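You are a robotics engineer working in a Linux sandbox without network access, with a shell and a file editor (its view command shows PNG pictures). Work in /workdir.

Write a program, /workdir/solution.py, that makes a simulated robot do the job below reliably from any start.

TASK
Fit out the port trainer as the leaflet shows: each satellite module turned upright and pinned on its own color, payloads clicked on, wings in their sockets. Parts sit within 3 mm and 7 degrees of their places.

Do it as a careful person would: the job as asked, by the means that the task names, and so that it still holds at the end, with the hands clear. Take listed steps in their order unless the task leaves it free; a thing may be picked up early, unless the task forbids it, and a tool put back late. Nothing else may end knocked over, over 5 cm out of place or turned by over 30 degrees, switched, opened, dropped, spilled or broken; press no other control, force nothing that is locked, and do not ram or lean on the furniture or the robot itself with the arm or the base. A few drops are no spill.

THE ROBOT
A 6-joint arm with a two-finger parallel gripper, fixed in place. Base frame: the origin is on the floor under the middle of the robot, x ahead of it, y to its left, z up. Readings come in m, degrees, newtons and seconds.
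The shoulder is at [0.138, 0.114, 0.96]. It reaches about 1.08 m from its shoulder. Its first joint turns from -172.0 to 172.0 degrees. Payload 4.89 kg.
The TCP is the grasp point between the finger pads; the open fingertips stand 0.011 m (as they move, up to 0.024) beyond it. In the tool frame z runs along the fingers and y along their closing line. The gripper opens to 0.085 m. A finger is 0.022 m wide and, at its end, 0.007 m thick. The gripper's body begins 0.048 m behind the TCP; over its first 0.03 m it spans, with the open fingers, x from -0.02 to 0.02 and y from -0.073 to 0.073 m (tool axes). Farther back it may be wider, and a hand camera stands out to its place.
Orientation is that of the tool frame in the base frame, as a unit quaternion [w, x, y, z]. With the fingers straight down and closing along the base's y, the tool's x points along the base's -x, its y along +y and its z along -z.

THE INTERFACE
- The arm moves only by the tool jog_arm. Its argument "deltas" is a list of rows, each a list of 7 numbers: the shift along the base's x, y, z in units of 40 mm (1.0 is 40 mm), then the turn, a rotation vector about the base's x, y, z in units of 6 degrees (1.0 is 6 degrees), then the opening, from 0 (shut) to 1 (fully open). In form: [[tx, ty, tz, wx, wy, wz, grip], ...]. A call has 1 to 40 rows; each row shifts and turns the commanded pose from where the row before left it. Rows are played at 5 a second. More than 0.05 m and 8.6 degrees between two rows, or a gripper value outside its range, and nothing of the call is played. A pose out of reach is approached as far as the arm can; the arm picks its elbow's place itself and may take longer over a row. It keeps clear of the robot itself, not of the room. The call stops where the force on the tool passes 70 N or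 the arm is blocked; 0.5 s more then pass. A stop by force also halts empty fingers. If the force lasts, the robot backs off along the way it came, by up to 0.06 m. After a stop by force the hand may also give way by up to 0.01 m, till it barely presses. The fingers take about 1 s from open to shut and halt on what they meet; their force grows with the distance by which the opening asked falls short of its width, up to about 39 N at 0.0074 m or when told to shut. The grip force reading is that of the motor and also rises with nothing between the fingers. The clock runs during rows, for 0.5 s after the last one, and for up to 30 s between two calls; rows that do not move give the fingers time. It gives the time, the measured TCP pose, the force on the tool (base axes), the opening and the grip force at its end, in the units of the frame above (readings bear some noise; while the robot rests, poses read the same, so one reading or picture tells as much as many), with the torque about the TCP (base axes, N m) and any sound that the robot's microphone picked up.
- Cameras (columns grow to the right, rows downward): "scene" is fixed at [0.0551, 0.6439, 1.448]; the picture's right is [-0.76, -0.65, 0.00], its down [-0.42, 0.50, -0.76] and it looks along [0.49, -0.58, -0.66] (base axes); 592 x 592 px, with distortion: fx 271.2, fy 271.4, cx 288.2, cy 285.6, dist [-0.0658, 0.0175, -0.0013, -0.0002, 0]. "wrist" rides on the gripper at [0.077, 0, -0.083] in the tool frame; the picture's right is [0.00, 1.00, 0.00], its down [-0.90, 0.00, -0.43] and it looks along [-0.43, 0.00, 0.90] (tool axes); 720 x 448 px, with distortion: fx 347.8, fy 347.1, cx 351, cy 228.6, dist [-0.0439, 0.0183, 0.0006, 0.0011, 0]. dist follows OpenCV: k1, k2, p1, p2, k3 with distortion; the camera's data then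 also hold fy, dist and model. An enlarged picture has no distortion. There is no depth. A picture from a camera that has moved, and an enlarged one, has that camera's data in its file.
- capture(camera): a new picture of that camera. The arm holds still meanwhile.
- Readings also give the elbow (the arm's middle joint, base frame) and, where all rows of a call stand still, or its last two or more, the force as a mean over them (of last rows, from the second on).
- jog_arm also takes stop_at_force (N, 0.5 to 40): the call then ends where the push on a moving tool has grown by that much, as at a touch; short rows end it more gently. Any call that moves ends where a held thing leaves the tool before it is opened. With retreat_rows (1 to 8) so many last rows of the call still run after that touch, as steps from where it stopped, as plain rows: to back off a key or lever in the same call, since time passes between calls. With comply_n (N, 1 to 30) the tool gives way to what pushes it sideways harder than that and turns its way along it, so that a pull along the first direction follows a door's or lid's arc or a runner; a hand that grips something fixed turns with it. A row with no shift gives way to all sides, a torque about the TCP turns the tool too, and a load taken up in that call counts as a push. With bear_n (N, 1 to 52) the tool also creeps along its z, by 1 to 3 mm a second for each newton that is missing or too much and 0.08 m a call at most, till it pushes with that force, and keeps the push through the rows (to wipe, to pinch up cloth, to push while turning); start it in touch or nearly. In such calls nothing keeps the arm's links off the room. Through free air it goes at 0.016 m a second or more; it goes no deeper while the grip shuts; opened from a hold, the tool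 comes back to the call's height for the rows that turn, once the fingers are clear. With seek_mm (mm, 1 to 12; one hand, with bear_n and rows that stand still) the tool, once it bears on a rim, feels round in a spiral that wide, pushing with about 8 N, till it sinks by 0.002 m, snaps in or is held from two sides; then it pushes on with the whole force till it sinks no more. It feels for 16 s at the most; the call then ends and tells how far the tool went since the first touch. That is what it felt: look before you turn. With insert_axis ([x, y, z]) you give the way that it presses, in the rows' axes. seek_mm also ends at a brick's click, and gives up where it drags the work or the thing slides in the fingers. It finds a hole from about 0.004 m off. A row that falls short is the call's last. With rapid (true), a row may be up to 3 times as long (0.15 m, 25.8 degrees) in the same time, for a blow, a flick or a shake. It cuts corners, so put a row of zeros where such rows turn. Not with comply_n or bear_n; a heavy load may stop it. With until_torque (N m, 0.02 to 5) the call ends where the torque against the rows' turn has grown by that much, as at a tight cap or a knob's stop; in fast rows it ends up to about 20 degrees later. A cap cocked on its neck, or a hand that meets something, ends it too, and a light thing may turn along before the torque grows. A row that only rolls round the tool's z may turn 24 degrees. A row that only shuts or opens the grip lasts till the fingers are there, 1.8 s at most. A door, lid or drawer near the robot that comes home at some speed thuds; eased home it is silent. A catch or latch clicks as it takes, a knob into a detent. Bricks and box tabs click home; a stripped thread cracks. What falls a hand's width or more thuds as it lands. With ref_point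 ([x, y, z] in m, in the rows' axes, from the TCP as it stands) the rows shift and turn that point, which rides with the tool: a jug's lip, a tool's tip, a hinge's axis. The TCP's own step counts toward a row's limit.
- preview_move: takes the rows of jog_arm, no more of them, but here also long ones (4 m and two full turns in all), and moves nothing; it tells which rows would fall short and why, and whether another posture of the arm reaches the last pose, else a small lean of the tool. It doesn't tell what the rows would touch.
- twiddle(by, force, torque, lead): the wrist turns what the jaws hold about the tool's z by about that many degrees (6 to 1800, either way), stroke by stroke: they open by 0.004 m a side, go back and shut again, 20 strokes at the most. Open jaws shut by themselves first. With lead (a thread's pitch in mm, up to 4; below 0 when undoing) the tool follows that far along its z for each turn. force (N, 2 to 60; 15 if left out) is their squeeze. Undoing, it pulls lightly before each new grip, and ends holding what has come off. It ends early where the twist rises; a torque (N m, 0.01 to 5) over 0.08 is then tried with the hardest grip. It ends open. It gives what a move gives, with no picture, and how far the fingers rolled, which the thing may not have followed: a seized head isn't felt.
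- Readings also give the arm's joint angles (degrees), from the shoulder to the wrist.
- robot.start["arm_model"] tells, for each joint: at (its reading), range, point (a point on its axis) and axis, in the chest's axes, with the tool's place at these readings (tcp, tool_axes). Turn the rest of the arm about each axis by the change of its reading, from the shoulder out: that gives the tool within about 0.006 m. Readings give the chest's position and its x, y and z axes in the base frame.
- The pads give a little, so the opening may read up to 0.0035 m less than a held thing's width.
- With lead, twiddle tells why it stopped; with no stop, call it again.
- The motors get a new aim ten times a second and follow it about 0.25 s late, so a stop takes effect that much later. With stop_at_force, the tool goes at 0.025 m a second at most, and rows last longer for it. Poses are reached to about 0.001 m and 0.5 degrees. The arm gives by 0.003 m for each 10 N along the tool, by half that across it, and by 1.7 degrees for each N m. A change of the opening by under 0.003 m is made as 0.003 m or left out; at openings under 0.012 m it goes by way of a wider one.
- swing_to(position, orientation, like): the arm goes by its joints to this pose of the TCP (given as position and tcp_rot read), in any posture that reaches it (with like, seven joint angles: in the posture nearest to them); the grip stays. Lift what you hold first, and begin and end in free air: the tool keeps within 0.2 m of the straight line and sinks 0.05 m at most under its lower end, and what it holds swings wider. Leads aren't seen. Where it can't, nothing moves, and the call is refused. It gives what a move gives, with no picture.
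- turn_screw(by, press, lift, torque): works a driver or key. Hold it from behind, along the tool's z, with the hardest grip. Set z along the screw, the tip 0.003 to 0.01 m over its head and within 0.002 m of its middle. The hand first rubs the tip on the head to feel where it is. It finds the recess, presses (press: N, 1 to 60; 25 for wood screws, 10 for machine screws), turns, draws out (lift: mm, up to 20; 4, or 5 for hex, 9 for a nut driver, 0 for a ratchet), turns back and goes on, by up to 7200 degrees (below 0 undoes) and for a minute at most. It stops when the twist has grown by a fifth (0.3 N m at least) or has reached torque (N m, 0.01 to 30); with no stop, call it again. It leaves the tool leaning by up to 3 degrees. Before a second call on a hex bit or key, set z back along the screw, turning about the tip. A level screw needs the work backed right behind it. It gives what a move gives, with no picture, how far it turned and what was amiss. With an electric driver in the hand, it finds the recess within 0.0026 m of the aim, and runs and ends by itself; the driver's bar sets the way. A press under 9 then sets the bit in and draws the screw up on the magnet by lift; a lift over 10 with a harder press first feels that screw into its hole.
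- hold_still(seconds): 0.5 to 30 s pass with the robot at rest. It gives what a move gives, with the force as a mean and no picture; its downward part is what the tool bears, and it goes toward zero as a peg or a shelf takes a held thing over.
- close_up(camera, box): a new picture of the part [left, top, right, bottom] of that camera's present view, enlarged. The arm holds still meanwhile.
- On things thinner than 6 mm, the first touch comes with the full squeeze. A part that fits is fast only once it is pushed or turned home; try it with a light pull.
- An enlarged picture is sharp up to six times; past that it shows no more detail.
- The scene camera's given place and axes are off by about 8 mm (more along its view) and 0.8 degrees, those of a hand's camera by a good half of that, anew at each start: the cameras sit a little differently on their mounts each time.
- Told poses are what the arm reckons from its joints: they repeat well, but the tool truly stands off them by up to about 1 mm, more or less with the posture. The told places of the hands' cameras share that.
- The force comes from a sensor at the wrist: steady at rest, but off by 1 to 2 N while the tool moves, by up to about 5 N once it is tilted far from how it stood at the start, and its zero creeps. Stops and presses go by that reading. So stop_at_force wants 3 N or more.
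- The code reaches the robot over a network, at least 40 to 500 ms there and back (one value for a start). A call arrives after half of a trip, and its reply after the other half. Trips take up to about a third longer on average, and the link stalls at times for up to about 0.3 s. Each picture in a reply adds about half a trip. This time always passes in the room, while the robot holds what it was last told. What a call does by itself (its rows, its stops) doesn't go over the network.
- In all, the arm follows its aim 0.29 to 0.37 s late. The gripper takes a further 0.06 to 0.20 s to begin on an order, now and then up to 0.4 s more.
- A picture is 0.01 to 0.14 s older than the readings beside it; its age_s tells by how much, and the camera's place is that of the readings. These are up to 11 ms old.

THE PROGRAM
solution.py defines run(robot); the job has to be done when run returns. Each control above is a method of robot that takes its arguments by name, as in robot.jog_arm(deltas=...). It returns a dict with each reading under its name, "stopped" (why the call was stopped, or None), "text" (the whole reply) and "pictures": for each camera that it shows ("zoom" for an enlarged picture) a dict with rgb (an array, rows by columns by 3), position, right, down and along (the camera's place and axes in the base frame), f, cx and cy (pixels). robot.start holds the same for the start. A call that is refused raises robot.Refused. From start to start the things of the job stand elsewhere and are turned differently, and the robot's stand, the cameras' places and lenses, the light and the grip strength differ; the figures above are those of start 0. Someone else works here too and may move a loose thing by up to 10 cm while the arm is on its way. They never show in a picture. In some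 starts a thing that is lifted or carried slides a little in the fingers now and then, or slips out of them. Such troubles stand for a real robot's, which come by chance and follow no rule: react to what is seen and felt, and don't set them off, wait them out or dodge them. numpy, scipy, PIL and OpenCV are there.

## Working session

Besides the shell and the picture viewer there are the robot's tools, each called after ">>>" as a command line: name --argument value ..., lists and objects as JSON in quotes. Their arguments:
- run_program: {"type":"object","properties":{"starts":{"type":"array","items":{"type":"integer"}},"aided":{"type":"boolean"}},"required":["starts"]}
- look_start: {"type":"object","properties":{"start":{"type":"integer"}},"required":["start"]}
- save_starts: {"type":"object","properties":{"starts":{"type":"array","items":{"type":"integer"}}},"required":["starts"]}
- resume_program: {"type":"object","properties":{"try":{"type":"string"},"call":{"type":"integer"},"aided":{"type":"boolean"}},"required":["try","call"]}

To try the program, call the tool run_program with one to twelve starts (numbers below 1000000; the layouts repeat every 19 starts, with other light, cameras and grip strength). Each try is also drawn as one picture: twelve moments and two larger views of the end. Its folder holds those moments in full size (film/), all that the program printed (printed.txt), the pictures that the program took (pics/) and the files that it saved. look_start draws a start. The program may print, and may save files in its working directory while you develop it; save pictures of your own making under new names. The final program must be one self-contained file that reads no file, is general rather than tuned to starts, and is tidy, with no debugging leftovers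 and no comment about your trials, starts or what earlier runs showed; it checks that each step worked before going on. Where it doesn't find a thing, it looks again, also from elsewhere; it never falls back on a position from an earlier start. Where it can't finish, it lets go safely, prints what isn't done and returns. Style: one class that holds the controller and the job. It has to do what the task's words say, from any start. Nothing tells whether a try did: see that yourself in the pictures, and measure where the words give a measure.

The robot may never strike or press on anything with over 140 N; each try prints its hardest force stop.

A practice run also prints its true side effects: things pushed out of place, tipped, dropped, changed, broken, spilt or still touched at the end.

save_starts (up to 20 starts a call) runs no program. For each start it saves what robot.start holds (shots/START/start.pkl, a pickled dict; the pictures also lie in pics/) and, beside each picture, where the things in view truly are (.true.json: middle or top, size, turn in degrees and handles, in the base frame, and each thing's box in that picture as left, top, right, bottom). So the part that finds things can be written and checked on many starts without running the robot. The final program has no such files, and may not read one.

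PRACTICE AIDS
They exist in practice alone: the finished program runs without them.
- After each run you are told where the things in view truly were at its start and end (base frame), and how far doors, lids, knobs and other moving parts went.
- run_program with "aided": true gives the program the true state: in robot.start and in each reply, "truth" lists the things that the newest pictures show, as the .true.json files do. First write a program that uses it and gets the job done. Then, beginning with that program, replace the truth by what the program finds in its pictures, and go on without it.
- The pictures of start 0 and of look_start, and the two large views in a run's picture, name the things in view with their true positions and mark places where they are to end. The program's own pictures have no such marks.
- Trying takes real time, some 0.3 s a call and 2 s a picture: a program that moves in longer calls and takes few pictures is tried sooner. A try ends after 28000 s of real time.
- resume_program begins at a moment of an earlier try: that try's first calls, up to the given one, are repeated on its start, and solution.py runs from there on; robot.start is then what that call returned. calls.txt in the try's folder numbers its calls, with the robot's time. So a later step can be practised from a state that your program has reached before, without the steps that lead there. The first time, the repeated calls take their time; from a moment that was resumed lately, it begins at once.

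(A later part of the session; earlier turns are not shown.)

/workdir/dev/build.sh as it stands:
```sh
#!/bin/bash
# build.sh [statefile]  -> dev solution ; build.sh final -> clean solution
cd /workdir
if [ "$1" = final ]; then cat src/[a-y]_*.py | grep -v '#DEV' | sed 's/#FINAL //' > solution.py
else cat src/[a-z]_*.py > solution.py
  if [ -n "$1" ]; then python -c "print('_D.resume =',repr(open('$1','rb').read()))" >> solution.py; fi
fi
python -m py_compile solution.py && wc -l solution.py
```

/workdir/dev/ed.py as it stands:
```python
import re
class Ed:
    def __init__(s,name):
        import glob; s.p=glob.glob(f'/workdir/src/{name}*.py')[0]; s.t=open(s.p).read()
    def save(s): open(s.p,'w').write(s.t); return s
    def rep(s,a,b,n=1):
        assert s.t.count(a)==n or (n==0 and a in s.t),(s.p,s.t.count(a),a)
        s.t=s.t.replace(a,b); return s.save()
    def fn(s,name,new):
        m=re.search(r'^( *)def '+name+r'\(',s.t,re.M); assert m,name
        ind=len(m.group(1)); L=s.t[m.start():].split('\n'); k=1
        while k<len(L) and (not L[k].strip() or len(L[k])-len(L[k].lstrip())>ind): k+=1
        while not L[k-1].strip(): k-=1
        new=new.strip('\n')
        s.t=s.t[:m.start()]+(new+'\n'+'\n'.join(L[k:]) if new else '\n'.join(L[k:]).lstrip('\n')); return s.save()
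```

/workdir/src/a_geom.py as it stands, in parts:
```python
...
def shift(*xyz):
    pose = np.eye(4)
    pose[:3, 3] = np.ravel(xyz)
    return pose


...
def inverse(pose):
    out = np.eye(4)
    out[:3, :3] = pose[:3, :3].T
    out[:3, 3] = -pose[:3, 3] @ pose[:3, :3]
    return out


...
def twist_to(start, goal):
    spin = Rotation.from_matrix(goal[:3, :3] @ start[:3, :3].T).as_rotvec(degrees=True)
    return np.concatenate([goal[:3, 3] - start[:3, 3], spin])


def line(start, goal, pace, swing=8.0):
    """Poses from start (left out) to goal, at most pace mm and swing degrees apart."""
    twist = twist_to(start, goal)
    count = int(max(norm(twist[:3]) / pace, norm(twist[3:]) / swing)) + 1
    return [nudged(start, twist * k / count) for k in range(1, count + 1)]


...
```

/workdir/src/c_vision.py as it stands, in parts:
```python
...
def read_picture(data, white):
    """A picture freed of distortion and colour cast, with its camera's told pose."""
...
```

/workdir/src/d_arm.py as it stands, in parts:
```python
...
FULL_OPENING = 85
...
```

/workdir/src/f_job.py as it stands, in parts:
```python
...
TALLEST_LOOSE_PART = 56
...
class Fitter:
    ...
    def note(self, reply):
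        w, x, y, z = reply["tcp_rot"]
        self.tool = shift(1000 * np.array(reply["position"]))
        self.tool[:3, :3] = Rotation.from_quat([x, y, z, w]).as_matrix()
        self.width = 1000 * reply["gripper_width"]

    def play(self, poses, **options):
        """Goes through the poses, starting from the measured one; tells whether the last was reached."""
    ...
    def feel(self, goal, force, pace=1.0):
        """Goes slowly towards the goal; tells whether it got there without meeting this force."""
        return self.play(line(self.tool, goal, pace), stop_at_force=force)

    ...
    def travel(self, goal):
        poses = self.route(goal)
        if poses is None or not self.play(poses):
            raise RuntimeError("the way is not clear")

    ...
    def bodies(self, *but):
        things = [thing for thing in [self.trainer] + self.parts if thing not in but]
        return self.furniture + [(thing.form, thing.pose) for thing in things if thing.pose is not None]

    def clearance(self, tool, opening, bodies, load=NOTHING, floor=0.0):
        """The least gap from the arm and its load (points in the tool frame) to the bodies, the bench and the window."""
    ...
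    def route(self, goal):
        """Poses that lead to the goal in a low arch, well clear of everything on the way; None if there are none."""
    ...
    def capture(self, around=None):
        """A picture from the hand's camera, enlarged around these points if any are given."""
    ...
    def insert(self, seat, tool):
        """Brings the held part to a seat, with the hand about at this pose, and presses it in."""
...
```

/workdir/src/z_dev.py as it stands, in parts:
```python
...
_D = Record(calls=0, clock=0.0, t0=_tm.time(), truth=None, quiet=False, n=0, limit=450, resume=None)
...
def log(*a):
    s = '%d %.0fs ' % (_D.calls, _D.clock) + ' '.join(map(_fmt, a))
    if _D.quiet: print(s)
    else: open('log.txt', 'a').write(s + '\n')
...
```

>>> run_program --starts '[0,1,2,3]' --aided true

```text
start 0: the program ran to its end; ended at 645 s after 282 calls; force stops 0; side effects: none; picture: runs/009_start0/film.png
truly, at the start (base frame, m): blue satellite module middle [0.603, 0.513, 0.757], turned -100.0 degrees; lock pin middle [0.61, -0.166, 0.761], turned -90.0 degrees; purple satellite module middle [0.774, 0.316, 0.757], turned 51.0 degrees; lock pin middle [0.61, -0.202, 0.761], turned -90.0 degrees; gold satellite module middle [0.63, 0.321, 0.757], turned -144.0 degrees; lock pin middle [0.61, -0.238, 0.761], turned -90.0 degrees; green satellite module middle [0.846, 0.464, 0.757], turned 124.0 degrees; lock pin middle [0.61, -0.274, 0.761], turned -90.0 degrees; solar wing middle [0.8, -0.168, 0.81], turned -90.0 degrees; solar wing middle [0.8, -0.252, 0.81], turned -90.0 degrees; dish antenna middle [0.856, -0.066, 0.762], turned -168.0 degrees; model thruster middle [0.581, -0.336, 0.761], turned -173.0 degrees; model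 telescope middle [0.617, -0.074, 0.768], turned -164.0 degrees
truly, at the end (base frame, m): blue satellite module middle [0.745, 0.188, 0.834], turned 180.0 degrees; lock pin middle [0.677, -0.1, 0.748], turned 142.0 degrees; purple satellite module middle [0.669, 0.145, 0.834], turned 60.0 degrees; lock pin middle [0.61, -0.202, 0.761], turned -90.0 degrees; gold satellite module middle [0.669, 0.056, 0.834], turned 120.0 degrees; lock pin middle [0.605, -0.238, 0.758], turned -65.0 degrees; green satellite module middle [0.745, 0.012, 0.834], turned 0.0 degrees; solar wing middle [0.8, -0.168, 0.81], turned -88.0 degrees; solar wing middle [0.8, -0.252, 0.81], turned -90.0 degrees; dish antenna middle [0.856, -0.066, 0.762], turned -168.0 degrees; model thruster middle [0.581, -0.336, 0.761], turned -173.0 degrees; model telescope middle [0.575, 0.31, 0.768], turned -141.0 degrees
truly, parts that move: second window handle turns from 0 (shut) to 90 (open) degrees: 0 at the start, 0 to 0 on the way, 0 at the end
 not clear.
Trying again: the way is not clear.
Trying again: the way is not clear.
Trying again: the way is not clear.
Trying again: the way is not clear.
Trying again: the way is not clear.
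Trying again: the way is not clear.
Trying again: the way is not clear.
Trying again: the way is not clear.
Trying again: the way is not clear.
Trying again: the way is not clear.
Trying again: the way is not clear.
Trying again: the way is not clear.
Trying again: the way is not clear.
Trying again: the way is not clear.
Trying again: the way is not clear.
Trying again: the way is not clear.
Trying again: the way is not clear.
Trying again: the way is not clear.
Trying again: the way is not clear.
Trying again: the way is not clear.
Trying again: the way is not clear.
Trying again: the way is not clear.
Trying again: the way is not clear.
Trying again: the way is not clear.
Trying again: the way is not clear.
Trying again: the way is not clear.
Trying again: the way is not clear.
Trying again: the way is not clear.
Trying again: the way is not clear.
Trying again: the way is not clear.
Trying again: the way is not clear.
Trying again: the way is not clear.
Trying again: the way is not clear.
Trying again: the way is not clear.
Trying again: the way is not clear.
Trying again: the way is not clear.
Trying again: the way is not clear.
Trying again: the way is not clear.
Trying again: the way is not clear.
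Trying again: the way is not clear.
Trying again: the way is not clear.
Trying again: the way is not clear.
Trying again: the way is not clear.
Trying again: the way is not clear.
Trying again: the way is not clear.
Trying again: the way is not clear.
Trying again: the way is not clear.
Trying again: the way is not clear.
Trying again: the way is not clear.
Trying again: the way is not clear.
Trying again: the way is not clear.
Trying again: the way is not clear.
Trying again: the way is not clear.
Trying again: the way is not clear.
Trying again: the way is not clear.
Trying again: the way is not clear.
Trying again: the way is not clear.
Trying again: the way is not clear.
Trying again: the way is not clear.
Trying again: the way is not clear.
Trying again: the way is not clear.
Trying again: the way is not clear.
Trying again: the way is not clear.
Trying again: the way is not clear.
Trying again: the way is not clear.
Trying again: the way is not clear.
['green pin', 'blue pin', 'gold pin', 'purple pin', 'telescope', 'thruster', 'dish', 'left wing', 'right wing']

start 1: the program ran to its end; ended at 856 s after 273 calls; force stops 0; side effects: none; picture: runs/009_start1/film.png
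truly, at the start (base frame, m): blue satellite module middle [0.614, 0.621, 0.757], turned -42.0 degrees; lock pin middle [0.61, -0.066, 0.761], turned -90.0 degrees; purple satellite module middle [0.857, 0.475, 0.757], turned 96.0 degrees; lock pin middle [0.61, -0.102, 0.761], turned -90.0 degrees; gold satellite module middle [0.591, 0.354, 0.757], turned -115.0 degrees; lock pin middle [0.61, -0.138, 0.761], turned -90.0 degrees; green satellite module middle [0.616, 0.48, 0.757], turned 80.0 degrees; lock pin middle [0.61, -0.174, 0.761], turned -90.0 degrees; solar wing middle [0.8, -0.068, 0.81], turned -90.0 degrees; solar wing middle [0.8, -0.152, 0.81], turned -90.0 degrees; dish antenna middle [0.582, 0.165, 0.762], turned -17.0 degrees; model thruster middle [0.663, 0.026, 0.761], turned 71.0 degrees; model telescope middle [0.92, -0.207, 0.768], turned -142.0 degrees
truly, at the end (base frame, m): blue satellite module middle [0.745, 0.288, 0.834], turned 0.0 degrees; lock pin middle [0.611, -0.254, 0.748], turned 85.0 degrees; purple satellite module middle [0.669, 0.244, 0.834], turned 60.0 degrees; lock pin middle [0.61, -0.102, 0.761], turned -90.0 degrees; gold satellite module middle [0.669, 0.156, 0.834], turned 120.0 degrees; lock pin middle [0.61, -0.138, 0.761], turned -90.0 degrees; green satellite module middle [0.745, 0.112, 0.834], turned 180.0 degrees; lock pin middle [0.61, -0.174, 0.761], turned -90.0 degrees; solar wing middle [0.8, -0.068, 0.81], turned -90.0 degrees; solar wing middle [0.8, -0.152, 0.81], turned -90.0 degrees; dish antenna middle [0.582, 0.165, 0.762], turned -17.0 degrees; model thruster middle [0.663, 0.026, 0.761], turned 71.0 degrees; model telescope middle [0.92, -0.207, 0.768], turned -142.0 degrees
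truly, parts that move: second window handle turns from 0 (shut) to 90 (open) degrees: 0 at the start, 0 to 0 on the way, 0 at the end
 not clear.
Trying again: the way is not clear.
Trying again: the way is not clear.
Trying again: the way is not clear.
Trying again: the way is not clear.
Trying again: the way is not clear.
Trying again: the way is not clear.
Trying again: the way is not clear.
Trying again: the way is not clear.
Trying again: the way is not clear.
Trying again: the way is not clear.
Trying again: the way is not clear.
Trying again: the way is not clear.
Trying again: the way is not clear.
Trying again: the way is not clear.
Trying again: the way is not clear.
Trying again: the way is not clear.
Trying again: the way is not clear.
Trying again: the way is not clear.
Trying again: the way is not clear.
Trying again: the way is not clear.
Trying again: the way is not clear.
Trying again: the way is not clear.
Trying again: the way is not clear.
Trying again: the way is not clear.
Trying again: the way is not clear.
Trying again: the way is not clear.
Trying again: the way is not clear.
Trying again: the way is not clear.
Trying again: the way is not clear.
Trying again: the way is not clear.
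Trying again: the way is not clear.
Trying again: the way is not clear.
Trying again: the way is not clear.
Trying again: the way is not clear.
Trying again: the way is not clear.
Trying again: the way is not clear.
Trying again: the way is not clear.
Trying again: the way is not clear.
Trying again: the way is not clear.
Trying again: the way is not clear.
Trying again: the way is not clear.
Trying again: the way is not clear.
Trying again: the way is not clear.
Trying again: the way is not clear.
Trying again: the way is not clear.
Trying again: the way is not clear.
Trying again: the way is not clear.
Trying again: the way is not clear.
Trying again: the way is not clear.
Trying again: the way is not clear.
Trying again: the way is not clear.
Trying again: the way is not clear.
Trying again: the way is not clear.
Trying again: the way is not clear.
Trying again: the way is not clear.
Trying again: the way is not clear.
Trying again: the way is not clear.
Trying again: the way is not clear.
Trying again: the way is not clear.
Trying again: the way is not clear.
Trying again: the way is not clear.
Trying again: the way is not clear.
Trying again: the way is not clear.
Trying again: the way is not clear.
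Trying again: the way is not clear.
Trying again: the way is not clear.
['green pin', 'blue pin', 'gold pin', 'purple pin', 'telescope', 'thruster', 'dish', 'left wing', 'right wing']

start 2: the program ran to its end; ended at 1221 s after 413 calls; force stops 1, the hardest at 98 N; side effects: pt pin0 on the floor; pt pin2 on the floor; picture: runs/009_start2/film.png
truly, at the start (base frame, m): blue satellite module middle [0.606, 0.409, 0.757], turned -86.0 degrees; lock pin middle [0.61, -0.216, 0.761], turned -90.0 degrees; purple satellite module middle [0.723, 0.273, 0.757], turned 74.0 degrees; lock pin middle [0.61, -0.252, 0.761], turned -90.0 degrees; gold satellite module middle [0.578, 0.255, 0.757], turned -119.0 degrees; lock pin middle [0.61, -0.288, 0.761], turned -90.0 degrees; green satellite module middle [0.803, 0.378, 0.757], turned 112.0 degrees; lock pin middle [0.61, -0.324, 0.761], turned -90.0 degrees; solar wing middle [0.8, -0.218, 0.81], turned -90.0 degrees; solar wing middle [0.8, -0.302, 0.81], turned -90.0 degrees; dish antenna middle [0.671, -0.464, 0.762], turned 146.0 degrees; model thruster middle [0.893, -0.094, 0.761], turned -38.0 degrees; model telescope middle [0.837, -0.141, 0.768], turned 94.0 degrees
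truly, at the end (base frame, m): blue satellite module middle [0.745, 0.138, 0.834], turned 0.0 degrees; lock pin middle [0.465, -0.064, 0.008], turned 60.0 degrees; purple satellite module middle [0.669, 0.094, 0.834], turned 60.0 degrees; lock pin middle [0.581, 0.02, 0.748], turned -176.0 degrees; gold satellite module middle [0.669, 0.005, 0.834], turned 120.0 degrees; lock pin middle [0.609, -0.31, 0.029], turned 126.0 degrees; green satellite module middle [0.745, -0.038, 0.834], turned 0.0 degrees; lock pin middle [0.607, -0.306, 0.759], turned -100.0 degrees; solar wing middle [0.8, -0.218, 0.81], turned -90.0 degrees; solar wing middle [0.8, -0.302, 0.81], turned -90.0 degrees; dish antenna middle [0.671, -0.464, 0.762], turned 146.0 degrees; model thruster middle [0.893, -0.094, 0.761], turned -38.0 degrees; model telescope middle [0.837, -0.141, 0.768], turned 94.0 degrees
truly, parts that move: second window handle turns from 0 (shut) to 90 (open) degrees: 0 at the start, 0 to 0 on the way, 0 at the end
es.
Trying again: the way is not clear.
Trying again: the way is not clear.
Trying again: the way is not clear.
Trying again: the way is not clear.
Trying again: the way is not clear.
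Trying again: the way is not clear.
Trying again: the way is not clear.
Trying again: the way is not clear.
Trying again: the way is not clear.
Trying again: the purple pin cannot be gripped where it lies.
Trying again: the purple pin cannot be gripped where it lies.
Trying again: the purple pin cannot be gripped where it lies.
Trying again: the purple pin cannot be gripped where it lies.
Trying again: the purple pin cannot be gripped where it lies.
Trying again: the purple pin cannot be gripped where it lies.
Trying again: the purple pin cannot be gripped where it lies.
Trying again: the purple pin cannot be gripped where it lies.
Trying again: the purple pin cannot be gripped where it lies.
Trying again: the purple pin cannot be gripped where it lies.
Trying again: the way is not clear.
Trying again: the way is not clear.
Trying again: the way is not clear.
Trying again: the way is not clear.
Trying again: the way is not clear.
Trying again: the way is not clear.
Trying again: the way is not clear.
Trying again: the way is not clear.
Trying again: the way is not clear.
Trying again: the way is not clear.
Trying again: the way is not clear.
Trying again: the way is not clear.
Trying again: the way is not clear.
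Trying again: the way is not clear.
Trying again: the way is not clear.
Trying again: the way is not clear.
Trying again: the way is not clear.
Trying again: the way is not clear.
Trying again: the way is not clear.
Trying again: the way is not clear.
Trying again: the way is not clear.
Trying again: the way is not clear.
Trying again: the way is not clear.
Trying again: the way is not clear.
Trying again: the way is not clear.
Trying again: the way is not clear.
Trying again: the way is not clear.
Trying again: the way is not clear.
Trying again: the way is not clear.
Trying again: the way is not clear.
Trying again: the way is not clear.
Trying again: the way is not clear.
Trying again: the way is not clear.
Trying again: the way is not clear.
Trying again: the way is not clear.
Trying again: the way is not clear.
Trying again: the way is not clear.
Trying again: the way is not clear.
Trying again: the way is not clear.
Trying again: the way is not clear.
['green pin', 'blue pin', 'gold pin', 'purple pin', 'telescope', 'thruster', 'dish', 'left wing', 'right wing']

start 3: the program ran to its end; ended at 780 s after 332 calls; force stops 3, the hardest at 70 N; side effects: none; picture: runs/009_start3/film.png
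truly, at the start (base frame, m): blue satellite module middle [0.574, 0.589, 0.757], turned -70.0 degrees; lock pin middle [0.56, -0.066, 0.761], turned -90.0 degrees; purple satellite module middle [0.708, 0.469, 0.757], turned 111.0 degrees; lock pin middle [0.56, -0.102, 0.761], turned -90.0 degrees; gold satellite module middle [0.602, 0.426, 0.757], turned -81.0 degrees; lock pin middle [0.56, -0.138, 0.761], turned -90.0 degrees; green satellite module middle [0.723, 0.608, 0.757], turned 71.0 degrees; lock pin middle [0.56, -0.174, 0.761], turned -90.0 degrees; solar wing middle [0.75, -0.068, 0.81], turned -90.0 degrees; solar wing middle [0.75, -0.152, 0.81], turned -90.0 degrees; dish antenna middle [0.563, 0.326, 0.762], turned -98.0 degrees; model thruster middle [0.885, -0.228, 0.761], turned 104.0 degrees; model telescope middle [0.564, 0.009, 0.768], turned 109.0 degrees
truly, at the end (base frame, m): blue satellite module middle [0.695, 0.288, 0.834], turned 0.0 degrees; lock pin middle [0.546, 0.165, 0.748], turned -71.0 degrees; purple satellite module middle [0.619, 0.244, 0.834], turned 60.0 degrees; lock pin middle [0.549, -0.135, 0.759], turned -133.0 degrees; gold satellite module middle [0.619, 0.156, 0.834], turned 120.0 degrees; lock pin middle [0.555, -0.138, 0.757], turned 106.0 degrees; green satellite module middle [0.695, 0.112, 0.834], turned 0.0 degrees; lock pin middle [0.56, -0.174, 0.761], turned -90.0 degrees; solar wing middle [0.75, -0.068, 0.81], turned -90.0 degrees; solar wing middle [0.75, -0.152, 0.81], turned -90.0 degrees; dish antenna middle [0.563, 0.326, 0.762], turned -98.0 degrees; model thruster middle [0.885, -0.228, 0.761], turned 104.0 degrees; model telescope middle [0.556, -0.339, 0.768], turned 58.0 degrees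; leaflet middle [0.938, 0.122, 0.873], turned -101.0 degrees
truly, parts that move: second window handle turns from 0 (shut) to 90 (open) degrees: 0 at the start, 0 to 0 on the way, 0 at the end
 not clear.
Trying again: the way is not clear.
Trying again: the way is not clear.
Trying again: the way is not clear.
Trying again: the way is not clear.
Trying again: the way is not clear.
Trying again: the way is not clear.
Trying again: the way is not clear.
Trying again: the way is not clear.
Trying again: the way is not clear.
Trying again: the way is not clear.
Trying again: the way is not clear.
Trying again: the way is not clear.
Trying again: the way is not clear.
Trying again: the way is not clear.
Trying again: the way is not clear.
Trying again: the way is not clear.
Trying again: the way is not clear.
Trying again: the way is not clear.
Trying again: the way is not clear.
Trying again: the way is not clear.
Trying again: the way is not clear.
Trying again: the way is not clear.
Trying again: the way is not clear.
Trying again: the way is not clear.
Trying again: the way is not clear.
Trying again: the way is not clear.
Trying again: the way is not clear.
Trying again: the way is not clear.
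Trying again: the way is not clear.
Trying again: the way is not clear.
Trying again: the way is not clear.
Trying again: the way is not clear.
Trying again: the way is not clear.
Trying again: the way is not clear.
Trying again: the way is not clear.
Trying again: the way is not clear.
Trying again: the way is not clear.
Trying again: the way is not clear.
Trying again: the way is not clear.
Trying again: the way is not clear.
Trying again: the way is not clear.
Trying again: the way is not clear.
Trying again: the way is not clear.
Trying again: the way is not clear.
Trying again: the way is not clear.
Trying again: the way is not clear.
Trying again: the way is not clear.
Trying again: the way is not clear.
Trying again: the way is not clear.
Trying again: the way is not clear.
Trying again: the way is not clear.
Trying again: the way is not clear.
Trying again: the way is not clear.
Trying again: the way is not clear.
Trying again: the way is not clear.
Trying again: the way is not clear.
Trying again: the way is not clear.
Trying again: the way is not clear.
Trying again: the way is not clear.
Trying again: the way is not clear.
Trying again: the way is not clear.
Trying again: the way is not clear.
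Trying again: the way is not clear.
Trying again: the way is not clear.
Trying again: the way is not clear.
Trying again: the way is not clear.
['green pin', 'blue pin', 'gold pin', 'purple pin', 'telescope', 'thruster', 'dish', 'left wing', 'right wing']
```

```bash
cd /workdir; sed -i '/print(f"Trying again/d' src/f_job.py
cat > dev/lg.sh <<'EOF'
#!/bin/bash
# lg.sh run [from] [to]
awk -v a=${2:-0} -v b=${3:-9999} '$1>=a && $1<=b' /workdir/runs/$1*/log.txt | sed 's/the force on the tool changed by as much as was asked; the commanded pose now lies on the row.s line, as far along as the tool got/touch/; s/-0\.0\b/0/g; s/\b0\.0\b/0/g' | uniq | cut -c1-${W:-170}
EOF
chmod +x dev/lg.sh; n=$(grep -m1 'plan green pin' runs/009_start0/log.txt | cut -d' ' -f1); dev/lg.sh 009_start0 $n | head -90
```

```text
93 268s check purple module 0.67 [1.2 0.1 0.8]
93 268s plan green pin 2.80 lean 100 16 43 [-37.3 29.2 128.9 174.3 77.8 -36.0] [-10.9 37.7 89.4 129.0 99.8 -101.1]
96 275s pick green pin 0.76 [-0.1 0 -0.5 0 0.1 -0.3] <[592.4 -165.5 750.2] z(120,-180) x0>
98 281s reached [-0.1 0.6 0.4 0.1 0 0.1]
99 283s width 16.10
102 289s load green pin 0.89 [-0.9 -0.5 -1.0 0 0.4 0.3] 16.10
102 289s TROUBLE the way is not clear
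105 296s load green pin 0.64 [0.6 1.4 0.6 0 -0.4 0.2] 16.10
105 296s load again 0.65 [0.3 1.4 0.9 -0.1 -0.6 0.2]
106 301s    reply stopped in row 12: touch [] [2.5 -2.8 -5.4]
108 304s plan green pin 2.80 lean 100 16 43 [-37.3 29.2 128.9 174.3 77.8 -36.0] [-10.9 37.7 89.4 129.0 99.8 -101.1]
110 309s pick green pin 0.03 [1.0 -0.5 0.1 0 0 0.2] <[593.6 -166.0 750.8] z(120,-179) x-179>
110 309s review gold pin 0.64 6.09
110 309s not clear
117 324s study green pin [[0.9 <[635.2 -110.6 748.4] z(90,-151) x41>] [0 <[746.0 -55.7 805.5] z(90,-90) x-118>]] [[0.9 <[635.2 -110.7 748.9] z(90,-151) x120>]]
121 337s review purple pin 0.73 3.81
123 341s review purple pin 0.73 3.61
123 341s study gold pin [[0.7 <[586.1 -238.2 750.0] z(120,177) x-3>] [0 <[609.3 22.2 805.3] z(90,-150) x28>]] [[0.7 <[585.7 -238.2 750.2] z(112,-179) x-15>]]
123 341s plan telescope 0.47 lean 0 23 0 [-21.3 28.0 113.1 141.0 90.1 2.4] [18.2 31.7 106.2 137.9 90.0 -1.8]
126 359s pick telescope 0.76 [-0.1 0.1 0.6 0.1 -0.1 0.8] <[617.0 -73.4 740.7] z(0,-141) x-3>
128 364s reached [-0.1 -0.1 -0.1 0 -0.2 0.2]
129 366s width 22.90
132 374s load telescope 0.66 [-0.5 0.2 0.3 0.1 -0.1 0] 22.90
132 374s load again 0.66 [-0.5 0.2 0.3 0.1 -0.1 0]
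134 380s    reply stopped in row 6: touch [] [0.4 0 0.5]
136 384s plan green pin 2.30 lean 90 16 43 [-24.4 32.2 109.9 142.1 90.0 -53.3] [-14.6 37.3 88.9 126.2 90.0 -104.7]
139 391s pick green pin 0.94 [0.3 0 -0.7 -0.1 0.1 0.1] <[635.5 -110.7 747.8] z(90,-151) x-153>
141 396s reached [-0.2 0 0.6 0.2 -0.3 -0.2]
142 398s width 16.10
145 403s load green pin 0.78 [-0.1 -0.1 -0.7 0 -0.1 0.1] 16.10
145 403s TROUBLE the way is not clear
148 409s load green pin 0.91 [0.1 0.7 -0.6 0 -0.1 -0.2] 15.50
149 412s    reply stopped in row 12: touch [] [0.5 -1.8 2.7]
151 416s plan green pin 2.30 lean 90 16 43 [-24.4 32.2 109.9 142.1 90.0 -53.3] [-14.6 37.3 88.9 126.2 90.0 -104.7]
153 421s pick green pin 0.00 [0.7 -1.9 0 0 0 1.5] <[635.9 -112.5 748.4] z(90,-150) x-129>
153 421s not clear
160 436s study green pin [[0.9 <[665.1 -121.2 748.5] z(90,-142) x42>] [0 <[745.6 -56.6 805.1] z(90,-90) x90>]] [[0.9 <[665.1 -121.2 748.5] z(91,-142) x-46>]]
160 436s plan green pin 2.31 lean 90 16 43 [-24.2 35.1 104.2 139.4 89.9 -62.0] [-14.6 37.3 88.9 126.2 90.0 -104.7]
163 443s pick green pin 0.91 [0.2 0 -0.6 -0.1 0.1 -0.1] <[665.2 -121.1 747.8] z(90,-142) x-145>
165 448s reached [-0.2 -0.1 0.4 0.2 -0.2 0.2]
166 450s width 15.50
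169 456s load green pin 0.79 [-0.2 -0.4 -0.6 0 -0.2 -0.2] 15.50
169 456s TROUBLE the way is not clear
172 461s load green pin 0.98 [0.1 0.8 0 0 -0.1 0] 15.50
173 465s    reply stopped in row 11: the arm was blocked (forearm on something outside); the commanded pose is now the measured one [] [0.8 2.3 -1.3]
175 468s plan green pin 2.31 lean 90 16 43 [-24.2 35.1 104.2 139.4 89.9 -62.0] [-14.6 37.3 88.9 126.2 90.0 -104.7]
177 474s pick green pin 0.00 [-0.1 -0.8 0 0 0 -0.6] <[664.9 -122.0 748.5] z(90,-143) x-139>
177 474s not clear
184 489s study green pin [[0.9 <[704.4 -163.4 747.9] z(90,-135) x-136>] [0 <[745.3 -57.3 805.0] z(91,-90) x96>]] [[0.9 <[704.2 -163.4 748.4] z(88,-135) x144>]]
184 489s plan green pin 2.44 lean 90 16 43 [-26.1 39.8 95.1 134.8 90.2 -70.6] [-14.6 37.3 88.9 126.2 90.0 -104.7]
187 496s pick green pin 0.90 [0.4 0.4 -0.1 0 0 -0.3] <[704.7 -163.0 747.9] z(90,-136) x-136>
189 501s reached [-0.1 0 -0.1 -0.2 -0.2 0]
190 503s width 16.10
193 508s load green pin 0.80 [0 -0.8 0 0 -0.3 -0.3] 16.10
193 508s TROUBLE the way is not clear
196 513s load green pin 0.99 [-0.1 0.8 -0.1 0 -0.1 0] 15.50
197 516s    reply stopped in row 9: touch [] [0.4 -1.5 2.1]
199 520s plan green pin 2.44 lean 90 16 43 [-26.1 39.8 95.1 134.8 90.2 -70.6] [-14.6 37.3 88.9 126.2 90.0 -104.7]
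199 520s TROUBLE the way is not clear
200 523s plan green pin 2.44 lean 90 16 43 [-26.1 39.8 95.1 134.8 90.2 -70.6] [-14.6 37.3 88.9 126.2 90.0 -104.7]
200 523s TROUBLE the way is not clear
201 527s plan blue pin 2.86 lean 100 16 43 [-40.8 30.0 126.6 172.1 76.9 -39.3] [5.2 40.6 83.7 125.2 80.0 95.2]
201 527s TROUBLE the way is not clear
202 528s plan blue pin 2.86 lean 100 16 43 [-40.8 30.0 126.6 172.1 76.9 -39.3] [5.2 40.6 83.7 125.2 80.0 95.2]
202 528s TROUBLE the way is not clear
203 530s plan blue pin 2.86 lean 100 16 43 [-40.8 30.0 126.6 172.1 76.9 -39.3] [5.2 40.6 83.7 125.2 80.0 95.2]
203 530s TROUBLE the way is not clear
204 532s plan blue pin 2.86 lean 100 16 43 [-40.8 30.0 126.6 172.1 76.9 -39.3] [5.2 40.6 83.7 125.2 80.0 95.2]
204 532s TROUBLE the way is not clear
205 534s plan blue pin 2.86 lean 100 16 43 [-40.8 30.0 126.6 172.1 76.9 -39.3] [5.2 40.6 83.7 125.2 80.0 95.2]
205 534s TROUBLE the way is not clear
206 536s plan blue pin 2.86 lean 100 16 43 [-40.8 30.0 126.6 172.1 76.9 -39.3] [5.2 40.6 83.7 125.2 80.0 95.2]
206 536s TROUBLE the way is not clear
207 538s plan blue pin 2.86 lean 100 16 43 [-40.8 30.0 126.6 172.1 76.9 -39.3] [5.2 40.6 83.7 125.2 80.0 95.2]
207 538s TROUBLE the way is not clear
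208 540s plan blue pin 2.86 lean 100 16 43 [-40.8 30.0 126.6 172.1 76.9 -39.3] [5.2 40.6 83.7 125.2 80.0 95.2]
208 540s TROUBLE the way is not clear
209 542s plan blue pin 2.86 lean 100 16 43 [-40.8 30.0 126.6 172.1 76.9 -39.3] [5.2 40.6 83.7 125.2 80.0 95.2]
209 542s TROUBLE the way is not clear
210 543s plan blue pin 2.86 lean 100 16 43 [-40.8 30.0 126.6 172.1 76.9 -39.3] [5.2 40.6 83.7 125.2 80.0 95.2]
210 543s TROUBLE the way is not clear
211 545s plan gold pin 2.61 lean 100 16 43 [-43.1 29.9 118.3 154.1 79.2 -44.7] [-7.8 27.6 103.8 123.5 96.1 -37.5]
211 545s TROUBLE the way is not clear
212 547s plan gold pin 2.61 lean 100 16 43 [-43.1 29.9 118.3 154.1 79.2 -44.7] [-7.8 27.6 103.8 123.5 96.1 -37.5]
212 547s TROUBLE the way is not clear
213 548s plan gold pin 2.61 lean 100 16 43 [-43.1 29.9 118.3 154.1 79.2 -44.7] [-7.8 27.6 103.8 123.5 96.1 -37.5]
213 548s TROUBLE the way is not clear
214 550s plan gold pin 2.61 lean 100 16 43 [-43.1 29.9 118.3 154.1 79.2 -44.7] [-7.8 27.6 103.8 123.5 96.1 -37.5]
214 550s TROUBLE the way is not clear
215 552s plan gold pin 2.61 lean 100 16 43 [-43.1 29.9 118.3 154.1 79.2 -44.7] [-7.8 27.6 103.8 123.5 96.1 -37.5]
```

```bash
cd /workdir; cat > /tmp/e2.py <<'EOF'
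import sys; sys.path.insert(0,'/workdir/dev')
from ed import Ed
e=Ed('f_')
e.rep("""        self.held, part.pose = Record(part=part, plan=plan, at=inverse(self.tool) @ pose, down=-self.tool[2, :3]), None
""","""        self.held = Record(part=part, plan=plan, at=inverse(self.tool) @ tool @ inverse(hold.tool), down=-self.tool[2, :3])
        part.pose = None
""")
e.rep('''        return self.play(line(self.tool, goal, pace), stop_at_force=force)
''','''        if norm(twist_to(self.tool, goal)[3:]) > 40:
            raise RuntimeError("the hand would have to turn too far")
        return self.play(line(self.tool, goal, pace), stop_at_force=force)
''')
e.rep('''            raise RuntimeError("the way is not clear")
''','''            raise RuntimeError("the way is not clear")
        self.waypoint = goal
''')
e.rep("        return self.feel(shift(40 * Z) @ self.tool, 15, 4)\n","        return self.feel(self.waypoint, 15, 4)\n")
e.rep("        self.note(robot.start)\n","        self.note(robot.start)\n        self.waypoint = self.tool\n")
e.rep('''            poses = self.clearance(tool, FULL_OPENING, self.bodies(), floor=TALLEST_LOOSE_PART) > 25 and self.route(tool)
            if poses:
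                self.play(poses)
''','''            if self.clearance(tool, FULL_OPENING, self.bodies(), floor=TALLEST_LOOSE_PART) > 25 and self.route(tool):
                self.travel(tool)
''')
e=Ed('z_')
e.rep("    else: open('log.txt', 'a').write(s + '\\n')\n","    else: open('log.txt', 'a').write(s + '\\n')\n    _D.n += a[0] == 'TROUBLE' and 'slipped' not in s\n    assert _D.quiet or _D.n < 5\n")
EOF
python /tmp/e2.py; ls runs/009_start0/state*; dev/build.sh runs/009_start0/state093.pkl; for s in 1 2 3; do n=$(grep -m1 'plan green pin' runs/009_start$s/log.txt | cut -d' ' -f1); echo == $s; dev/lg.sh 009_start$s 20 $n | grep -E 'TROUBLE|study|check|review|again|not clear'; done
```

```text
runs/009_start0/state019.pkl
runs/009_start0/state032.pkl
runs/009_start0/state047.pkl
runs/009_start0/state063.pkl
runs/009_start0/state078.pkl
runs/009_start0/state093.pkl
runs/009_start0/state108.pkl
runs/009_start0/state110.pkl
runs/009_start0/state136.pkl
runs/009_start0/state151.pkl
runs/009_start0/state153.pkl
runs/009_start0/state175.pkl
runs/009_start0/state177.pkl
runs/009_start0/state199.pkl
runs/009_start0/state200.pkl
runs/009_start0/state201.pkl
runs/009_start0/state202.pkl
runs/009_start0/state203.pkl
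runs/009_start0/state204.pkl
runs/009_start0/state205.pkl
runs/009_start0/state206.pkl
runs/009_start0/state207.pkl
runs/009_start0/state208.pkl
runs/009_start0/state209.pkl
runs/009_start0/state210.pkl
runs/009_start0/state211.pkl
runs/009_start0/state212.pkl
runs/009_start0/state213.pkl
runs/009_start0/state214.pkl
runs/009_start0/state215.pkl
runs/009_start0/state216.pkl
runs/009_start0/state217.pkl
runs/009_start0/state218.pkl
runs/009_start0/state219.pkl
runs/009_start0/state220.pkl
runs/009_start0/state221.pkl
runs/009_start0/state222.pkl
runs/009_start0/state223.pkl
runs/009_start0/state224.pkl
runs/009_start0/state225.pkl
runs/009_start0/state226.pkl
runs/009_start0/state227.pkl
runs/009_start0/state228.pkl
runs/009_start0/state229.pkl
runs/009_start0/state230.pkl
runs/009_start0/state231.pkl
runs/009_start0/state232.pkl
runs/009_start0/state233.pkl
runs/009_start0/state234.pkl
runs/009_start0/state235.pkl
runs/009_start0/state236.pkl
runs/009_start0/state237.pkl
runs/009_start0/state238.pkl
runs/009_start0/state239.pkl
runs/009_start0/state240.pkl
runs/009_start0/state241.pkl
runs/009_start0/state242.pkl
runs/009_start0/state243.pkl
runs/009_start0/state244.pkl
runs/009_start0/state245.pkl
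runs/009_start0/state246.pkl
runs/009_start0/state247.pkl
runs/009_start0/state248.pkl
runs/009_start0/state249.pkl
runs/009_start0/state250.pkl
runs/009_start0/state251.pkl
runs/009_start0/state252.pkl
runs/009_start0/state253.pkl
runs/009_start0/state254.pkl
runs/009_start0/state255.pkl
runs/009_start0/state256.pkl
runs/009_start0/state257.pkl
runs/009_start0/state258.pkl
runs/009_start0/state259.pkl
runs/009_start0/state260.pkl
runs/009_start0/state261.pkl
runs/009_start0/state262.pkl
runs/009_start0/state263.pkl
runs/009_start0/state264.pkl
runs/009_start0/state265.pkl
runs/009_start0/state266.pkl
runs/009_start0/state267.pkl
runs/009_start0/state268.pkl
runs/009_start0/state269.pkl
runs/009_start0/state270.pkl
runs/009_start0/state271.pkl
runs/009_start0/state272.pkl
runs/009_start0/state273.pkl
runs/009_start0/state274.pkl
runs/009_start0/state275.pkl
runs/009_start0/state276.pkl
runs/009_start0/state277.pkl
runs/009_start0/state278.pkl
runs/009_start0/state279.pkl
runs/009_start0/state280.pkl
1560 solution.py
== 1
21 90s review left wing 0.33 4.04
23 95s review left wing 0.13 2.97
23 95s review right wing 0.46 3.54
25 99s review right wing 0.26 1.24
25 99s study telescope [[0.7 <[919.3 -206.2 739.5] z(0,-159) x-2>] [0 <[645.8 475.4 757.8] z(90,-10) x105>]] [[0.7 <[919.2 -206.1 739.6] z(0,-105) x-5>]]
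31 117s study left wing [[0.5 <[800.7 -67.9 746.0] z(0,165) x179>] [0 <[817.8 242.6 796.5] z(0,0) x29>]] [[0.5 <[800.7 -68.0 746.1] z(0,165) x179>] [0.4 <[783.7 -135.0 91
35 149s review left wing 0.27 0.44
37 154s study right wing [[0.5 <[800.8 -67.6 745.7] z(0,169) x179>] [0 <[817.4 157.5 796.8] z(0,158) x-31>]] [[0.5 <[800.8 -67.6 745.8] z(0,167) x179>] [0.5 <[812.0 -166.
40 192s not clear
45 206s review right wing 0.29 0.47
47 211s study left wing [[0.5 <[800.5 -67.5 745.8] z(0,171) x179>] [0 <[817.8 242.6 796.5] z(0,0) x29>]] [[0.5 <[800.6 -67.6 745.9] z(0,169) x179>] [0.4 <[811.7 -166.5 74
50 249s not clear
55 263s review left wing 0.29 0.32
57 268s study right wing [[0.5 <[800.5 -67.6 746.2] z(0,174) x179>] [0 <[817.2 157.4 797.0] z(0,122) x-31>]] [[0.5 <[800.5 -67.6 746.3] z(0,172) x179>] [0.5 <[810.5 -165.
60 302s not clear
65 316s review right wing 0.28 0.32
67 320s study left wing [[0.5 <[800.7 -67.7 745.8] z(0,-180) x179>] [0 <[817.8 242.6 796.5] z(0,0) x29>]] [[0.5 <[800.7 -67.7 745.8] z(0,180) x179>] [0.5 <[811.8 -167.0 7
70 348s not clear
75 361s review left wing 0.28 0.58
77 366s study right wing [[0.5 <[800.4 -67.5 745.9] z(0,174) x179>] [0 <[817.3 157.4 796.9] z(0,147) x-31>]] [[0.5 <[800.5 -67.5 745.9] z(0,173) x179>] [0.5 <[811.4 -166.
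80 393s not clear
85 406s review right wing 0.30 0.27
87 411s study left wing [[0.5 <[800.6 -67.6 746.2] z(0,-168) x-1>] [0 <[817.8 242.6 796.5] z(0,0) x29>]] [[0.5 <[800.6 -67.6 746.3] z(0,-170) x-1>] [0.5 <[791.1 -142.4 89
90 439s not clear
95 452s review left wing 0.32 0.23
97 456s study right wing [[0.4 <[799.6 -151.7 745.9] z(0,137) x-0>] [0 <[817.4 157.4 796.5] z(0,152) x-31>]] [[0.4 <[799.6 -151.7 745.9] z(0,133) x-0>] [0.5 <[811.5 -165.
106 495s load again 0.42 [-0.8 2.5 -0.3 -0.5 -0.1 0.6]
113 511s check green module 0.78 [1.4 1.1 1.0]
121 534s load again 0.44 [0.3 2.3 -1.2 -0.1 -0.2 0.5]
128 550s check blue module 0.47 [2.1 -0.5 0.4]
136 574s load again 0.64 [2.1 1.4 2.3 0.7 0 0.6]
143 590s check gold module 0.64 [0.4 0.5 0.3]
163 644s load again 0.53 [0.3 0.8 -1.4 0.1 0.1 0.4]
170 659s check purple module 0.57 [0.4 -0.5 0.4]
== 2
40 149s load again 0.68 [0.3 -1.0 -2.1 0 -0.1 -0.2]
47 167s check green module 0.75 [0.4 0.2 0.6]
57 204s load again 0.65 [2.5 -1.2 -0.9 0.4 -0.1 -0.3]
64 223s check blue module 0.71 [0.7 0.1 0.8]
72 252s TROUBLE the gold module slipped out of the fingers
80 274s study gold module [[0.9 <[580.0 238.2 756.7] z(90,139) x-15>] [0.1 <[667.4 6.3 852.6] z(0,39) x-149>]] [[0.9 <[580.0 238.2 756.6] z(90,139) x-12>]]
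89 308s load again 0.67 [1.2 1.0 1.2 0.2 -0.1 0.2]
96 327s check gold module 0.70 [0.7 -0.4 0.4]
103 346s TROUBLE the purple module slipped out of the fingers
111 364s study purple module [[0.9 <[716.9 268.1 756.9] z(90,-3) x-130>] [0.1 <[668.2 94.5 840.8] z(1,-23) x148>]] [[0.9 <[716.9 268.0 756.8] z(90,-3) x-123>]]
120 390s load again 0.54 [0.5 0.7 -1.4 0 -0.3 -0.1]
127 406s check purple module 0.64 [0.6 -0.2 0.4]
== 3
27 103s TROUBLE the green module slipped out of the fingers
35 116s study green module [[0.9 <[736.9 613.8 756.6] z(90,2) x-73>] [0 <[694.8 113.3 837.7] z(0,0) x-90>]] [[0.9 <[736.9 613.8 756.6] z(90,2) x-81>]]
56 176s load again 0.68 [0.4 -1.4 2.7 0.1 0.2 0.1]
63 192s check green module 0.74 [0.1 0.1 0.2]
73 227s load again 0.61 [0.9 -1.3 -1.0 0.4 0.3 -0.3]
80 244s check blue module 0.73 [1.1 0.2 0.3]
88 268s TROUBLE the gold module slipped out of the fingers
97 291s study gold module [[0.9 <[636.4 436.9 764.6] z(90,-164) x-74>] [0.1 <[618.5 157.2 837.1] z(1,-103) x-149>]] [[0.9 <[636.4 436.9 764.6] z(90,-164) x-74>]]
106 320s load again 0.35 [13.0 -0.3 13.0 -0.5 -11.5 -1.3]
112 332s load again 0.44 [3.5 -0.6 -0.7 -0.2 7.8 -0.3]
117 340s load again 0.72 [1.5 -0.6 2.0 0.4 4.1 1.1]
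124 354s check gold module 0.60 [1.4 0.5 0.4]
133 378s load again 0.61 [0.2 -0.4 -1.4 -0.2 -0.2 0.1]
140 392s check purple module 0.64 [0.5 0.1 0.8]
```

>>> resume_program --try "009_start0" --call 93 --aided true

```text
start 0: the program crashed; ended at 290 s after 8 calls; force stops 0; side effects: pt pin0 is still touched; picture: runs/010_start0/film.png
truly, at the start (base frame, m): blue satellite module middle [0.603, 0.513, 0.757], turned -100.0 degrees; lock pin middle [0.61, -0.166, 0.761], turned -90.0 degrees; purple satellite module middle [0.774, 0.316, 0.757], turned 51.0 degrees; lock pin middle [0.61, -0.202, 0.761], turned -90.0 degrees; gold satellite module middle [0.63, 0.321, 0.757], turned -144.0 degrees; lock pin middle [0.61, -0.238, 0.761], turned -90.0 degrees; green satellite module middle [0.846, 0.464, 0.757], turned 124.0 degrees; lock pin middle [0.61, -0.274, 0.761], turned -90.0 degrees; solar wing middle [0.8, -0.168, 0.81], turned -90.0 degrees; solar wing middle [0.8, -0.252, 0.81], turned -90.0 degrees; dish antenna middle [0.856, -0.066, 0.762], turned -168.0 degrees; model thruster middle [0.581, -0.336, 0.761], turned -173.0 degrees; model telescope middle [0.617, -0.074, 0.768], turned -164.0 degrees
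truly, at the end (base frame, m): blue satellite module middle [0.745, 0.188, 0.834], turned 180.0 degrees; lock pin middle [0.746, -0.094, 0.825], turned -1.0 degrees; purple satellite module middle [0.669, 0.145, 0.834], turned 60.0 degrees; lock pin middle [0.61, -0.202, 0.761], turned -90.0 degrees; gold satellite module middle [0.669, 0.056, 0.834], turned 120.0 degrees; lock pin middle [0.61, -0.238, 0.761], turned -90.0 degrees; green satellite module middle [0.745, 0.012, 0.834], turned 0.0 degrees; solar wing middle [0.8, -0.168, 0.81], turned -90.0 degrees; solar wing middle [0.8, -0.252, 0.81], turned -90.0 degrees; dish antenna middle [0.856, -0.066, 0.762], turned -168.0 degrees; model thruster middle [0.581, -0.336, 0.761], turned -173.0 degrees; model telescope middle [0.617, -0.074, 0.768], turned -164.0 degrees; leaflet middle [1.045, 0.2, 0.873], turned -79.0 degrees
truly, parts that move: second window handle turns from 0 (shut) to 90 (open) degrees: 0 at the start, 0 to 0 on the way, 0 at the end
Traceback (most recent call last):
  File "solution.py", line 1506, in run
    Fitter(robot).run()
    ~~~~~~~~~~~~~~~~~^^
  File "solution.py", line 1499, in run
    self.fit(part)
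    ~~~~~~~~^^^^^^
  File "solution.py", line 1490, in fit
    self.advance(part)
    ~~~~~~~~~~~~^^^^^^
  File "solution.py", line 1477, in advance
    self.deliver(plan.seat, plan.place)
    ~~~~~~~~~~~~^^^^^^^^^^^^^^^^^^^^^^^
  File "solution.py", line 1418, in deliver
    self.insert(seat, tool)
    ~~~~~~~~~~~^^^^^^^^^^^^
  File "solution.py", line 1399, in insert
    self.sight_load(self.capture(self.load_corners()))
                    ~~~~~~~~~~~~^^^^^^^^^^^^^^^^^^^^^
  File "solution.py", line 985, in capture
    whole = read_picture(self.robot.start["pictures"]["wrist"], self.white)
                         ~~~~~~~~~~~~~~~~~~~~~~~~~~~~^^^^^^^^^
KeyError: 'wrist'
```

```bash
cd /workdir; cat > /tmp/e2.py <<'EOF'
import sys; sys.path.insert(0,'/workdir/dev')
from ed import Ed
e=Ed('f_')
e.rep("""            whole = read_picture(self.robot.start["pictures"]["wrist"], self.white)
""","""            whole = read_picture(self.first_pictures["wrist"], self.white)
""")
e.rep("""self.robot.start["pictures"].values()""","self.first_pictures.values()")
e.rep("        self.note(robot.start)\n","        self.first_pictures = robot.start[\"pictures\"]\n        self.note(robot.start)\n")
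e=Ed('z_')
e.rep("    s.trainer.pose = d['trainer']\n","    s.trainer.pose = d['trainer']\n    if not _D.quiet: s.first_pictures = s.robot.capture(camera='wrist')['pictures']\n")
EOF
python /tmp/e2.py;  dev/build.sh runs/009_start0/state093.pkl
```

```text
1562 solution.py
```

>>> resume_program --try "009_start0" --call 93 --aided true

```text
start 0: the program ran to its end; ended at 918 s after 255 calls; force stops 0; side effects: none; picture: runs/011_start0/film.png
truly, at the start (base frame, m): blue satellite module middle [0.603, 0.513, 0.757], turned -100.0 degrees; lock pin middle [0.61, -0.166, 0.761], turned -90.0 degrees; purple satellite module middle [0.774, 0.316, 0.757], turned 51.0 degrees; lock pin middle [0.61, -0.202, 0.761], turned -90.0 degrees; gold satellite module middle [0.63, 0.321, 0.757], turned -144.0 degrees; lock pin middle [0.61, -0.238, 0.761], turned -90.0 degrees; green satellite module middle [0.846, 0.464, 0.757], turned 124.0 degrees; lock pin middle [0.61, -0.274, 0.761], turned -90.0 degrees; solar wing middle [0.8, -0.168, 0.81], turned -90.0 degrees; solar wing middle [0.8, -0.252, 0.81], turned -90.0 degrees; dish antenna middle [0.856, -0.066, 0.762], turned -168.0 degrees; model thruster middle [0.581, -0.336, 0.761], turned -173.0 degrees; model telescope middle [0.617, -0.074, 0.768], turned -164.0 degrees
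truly, at the end (base frame, m): blue satellite module middle [0.745, 0.188, 0.834], turned -180.0 degrees; purple satellite module middle [0.669, 0.144, 0.834], turned 60.0 degrees; lock pin middle [0.745, 0.197, 0.805], turned -180.0 degrees; gold satellite module middle [0.669, 0.057, 0.834], turned 120.0 degrees; green satellite module middle [0.745, 0.012, 0.834], turned 0.0 degrees; lock pin middle [0.661, 0.148, 0.805], turned -120.0 degrees; solar wing middle [0.819, 0.143, 0.861], turned -60.0 degrees; solar wing middle [0.8, -0.252, 0.81], turned -90.0 degrees; dish antenna middle [0.745, 0.188, 0.885], turned -145.0 degrees; model thruster middle [0.669, 0.057, 0.884], turned -138.0 degrees; model telescope middle [0.745, 0.012, 0.891], turned -150.0 degrees
truly, parts that move: second window handle turns from 0 (shut) to 90 (open) degrees: 0 at the start, 0 to 0 on the way, 0 at the end
['left wing', 'right wing']
```

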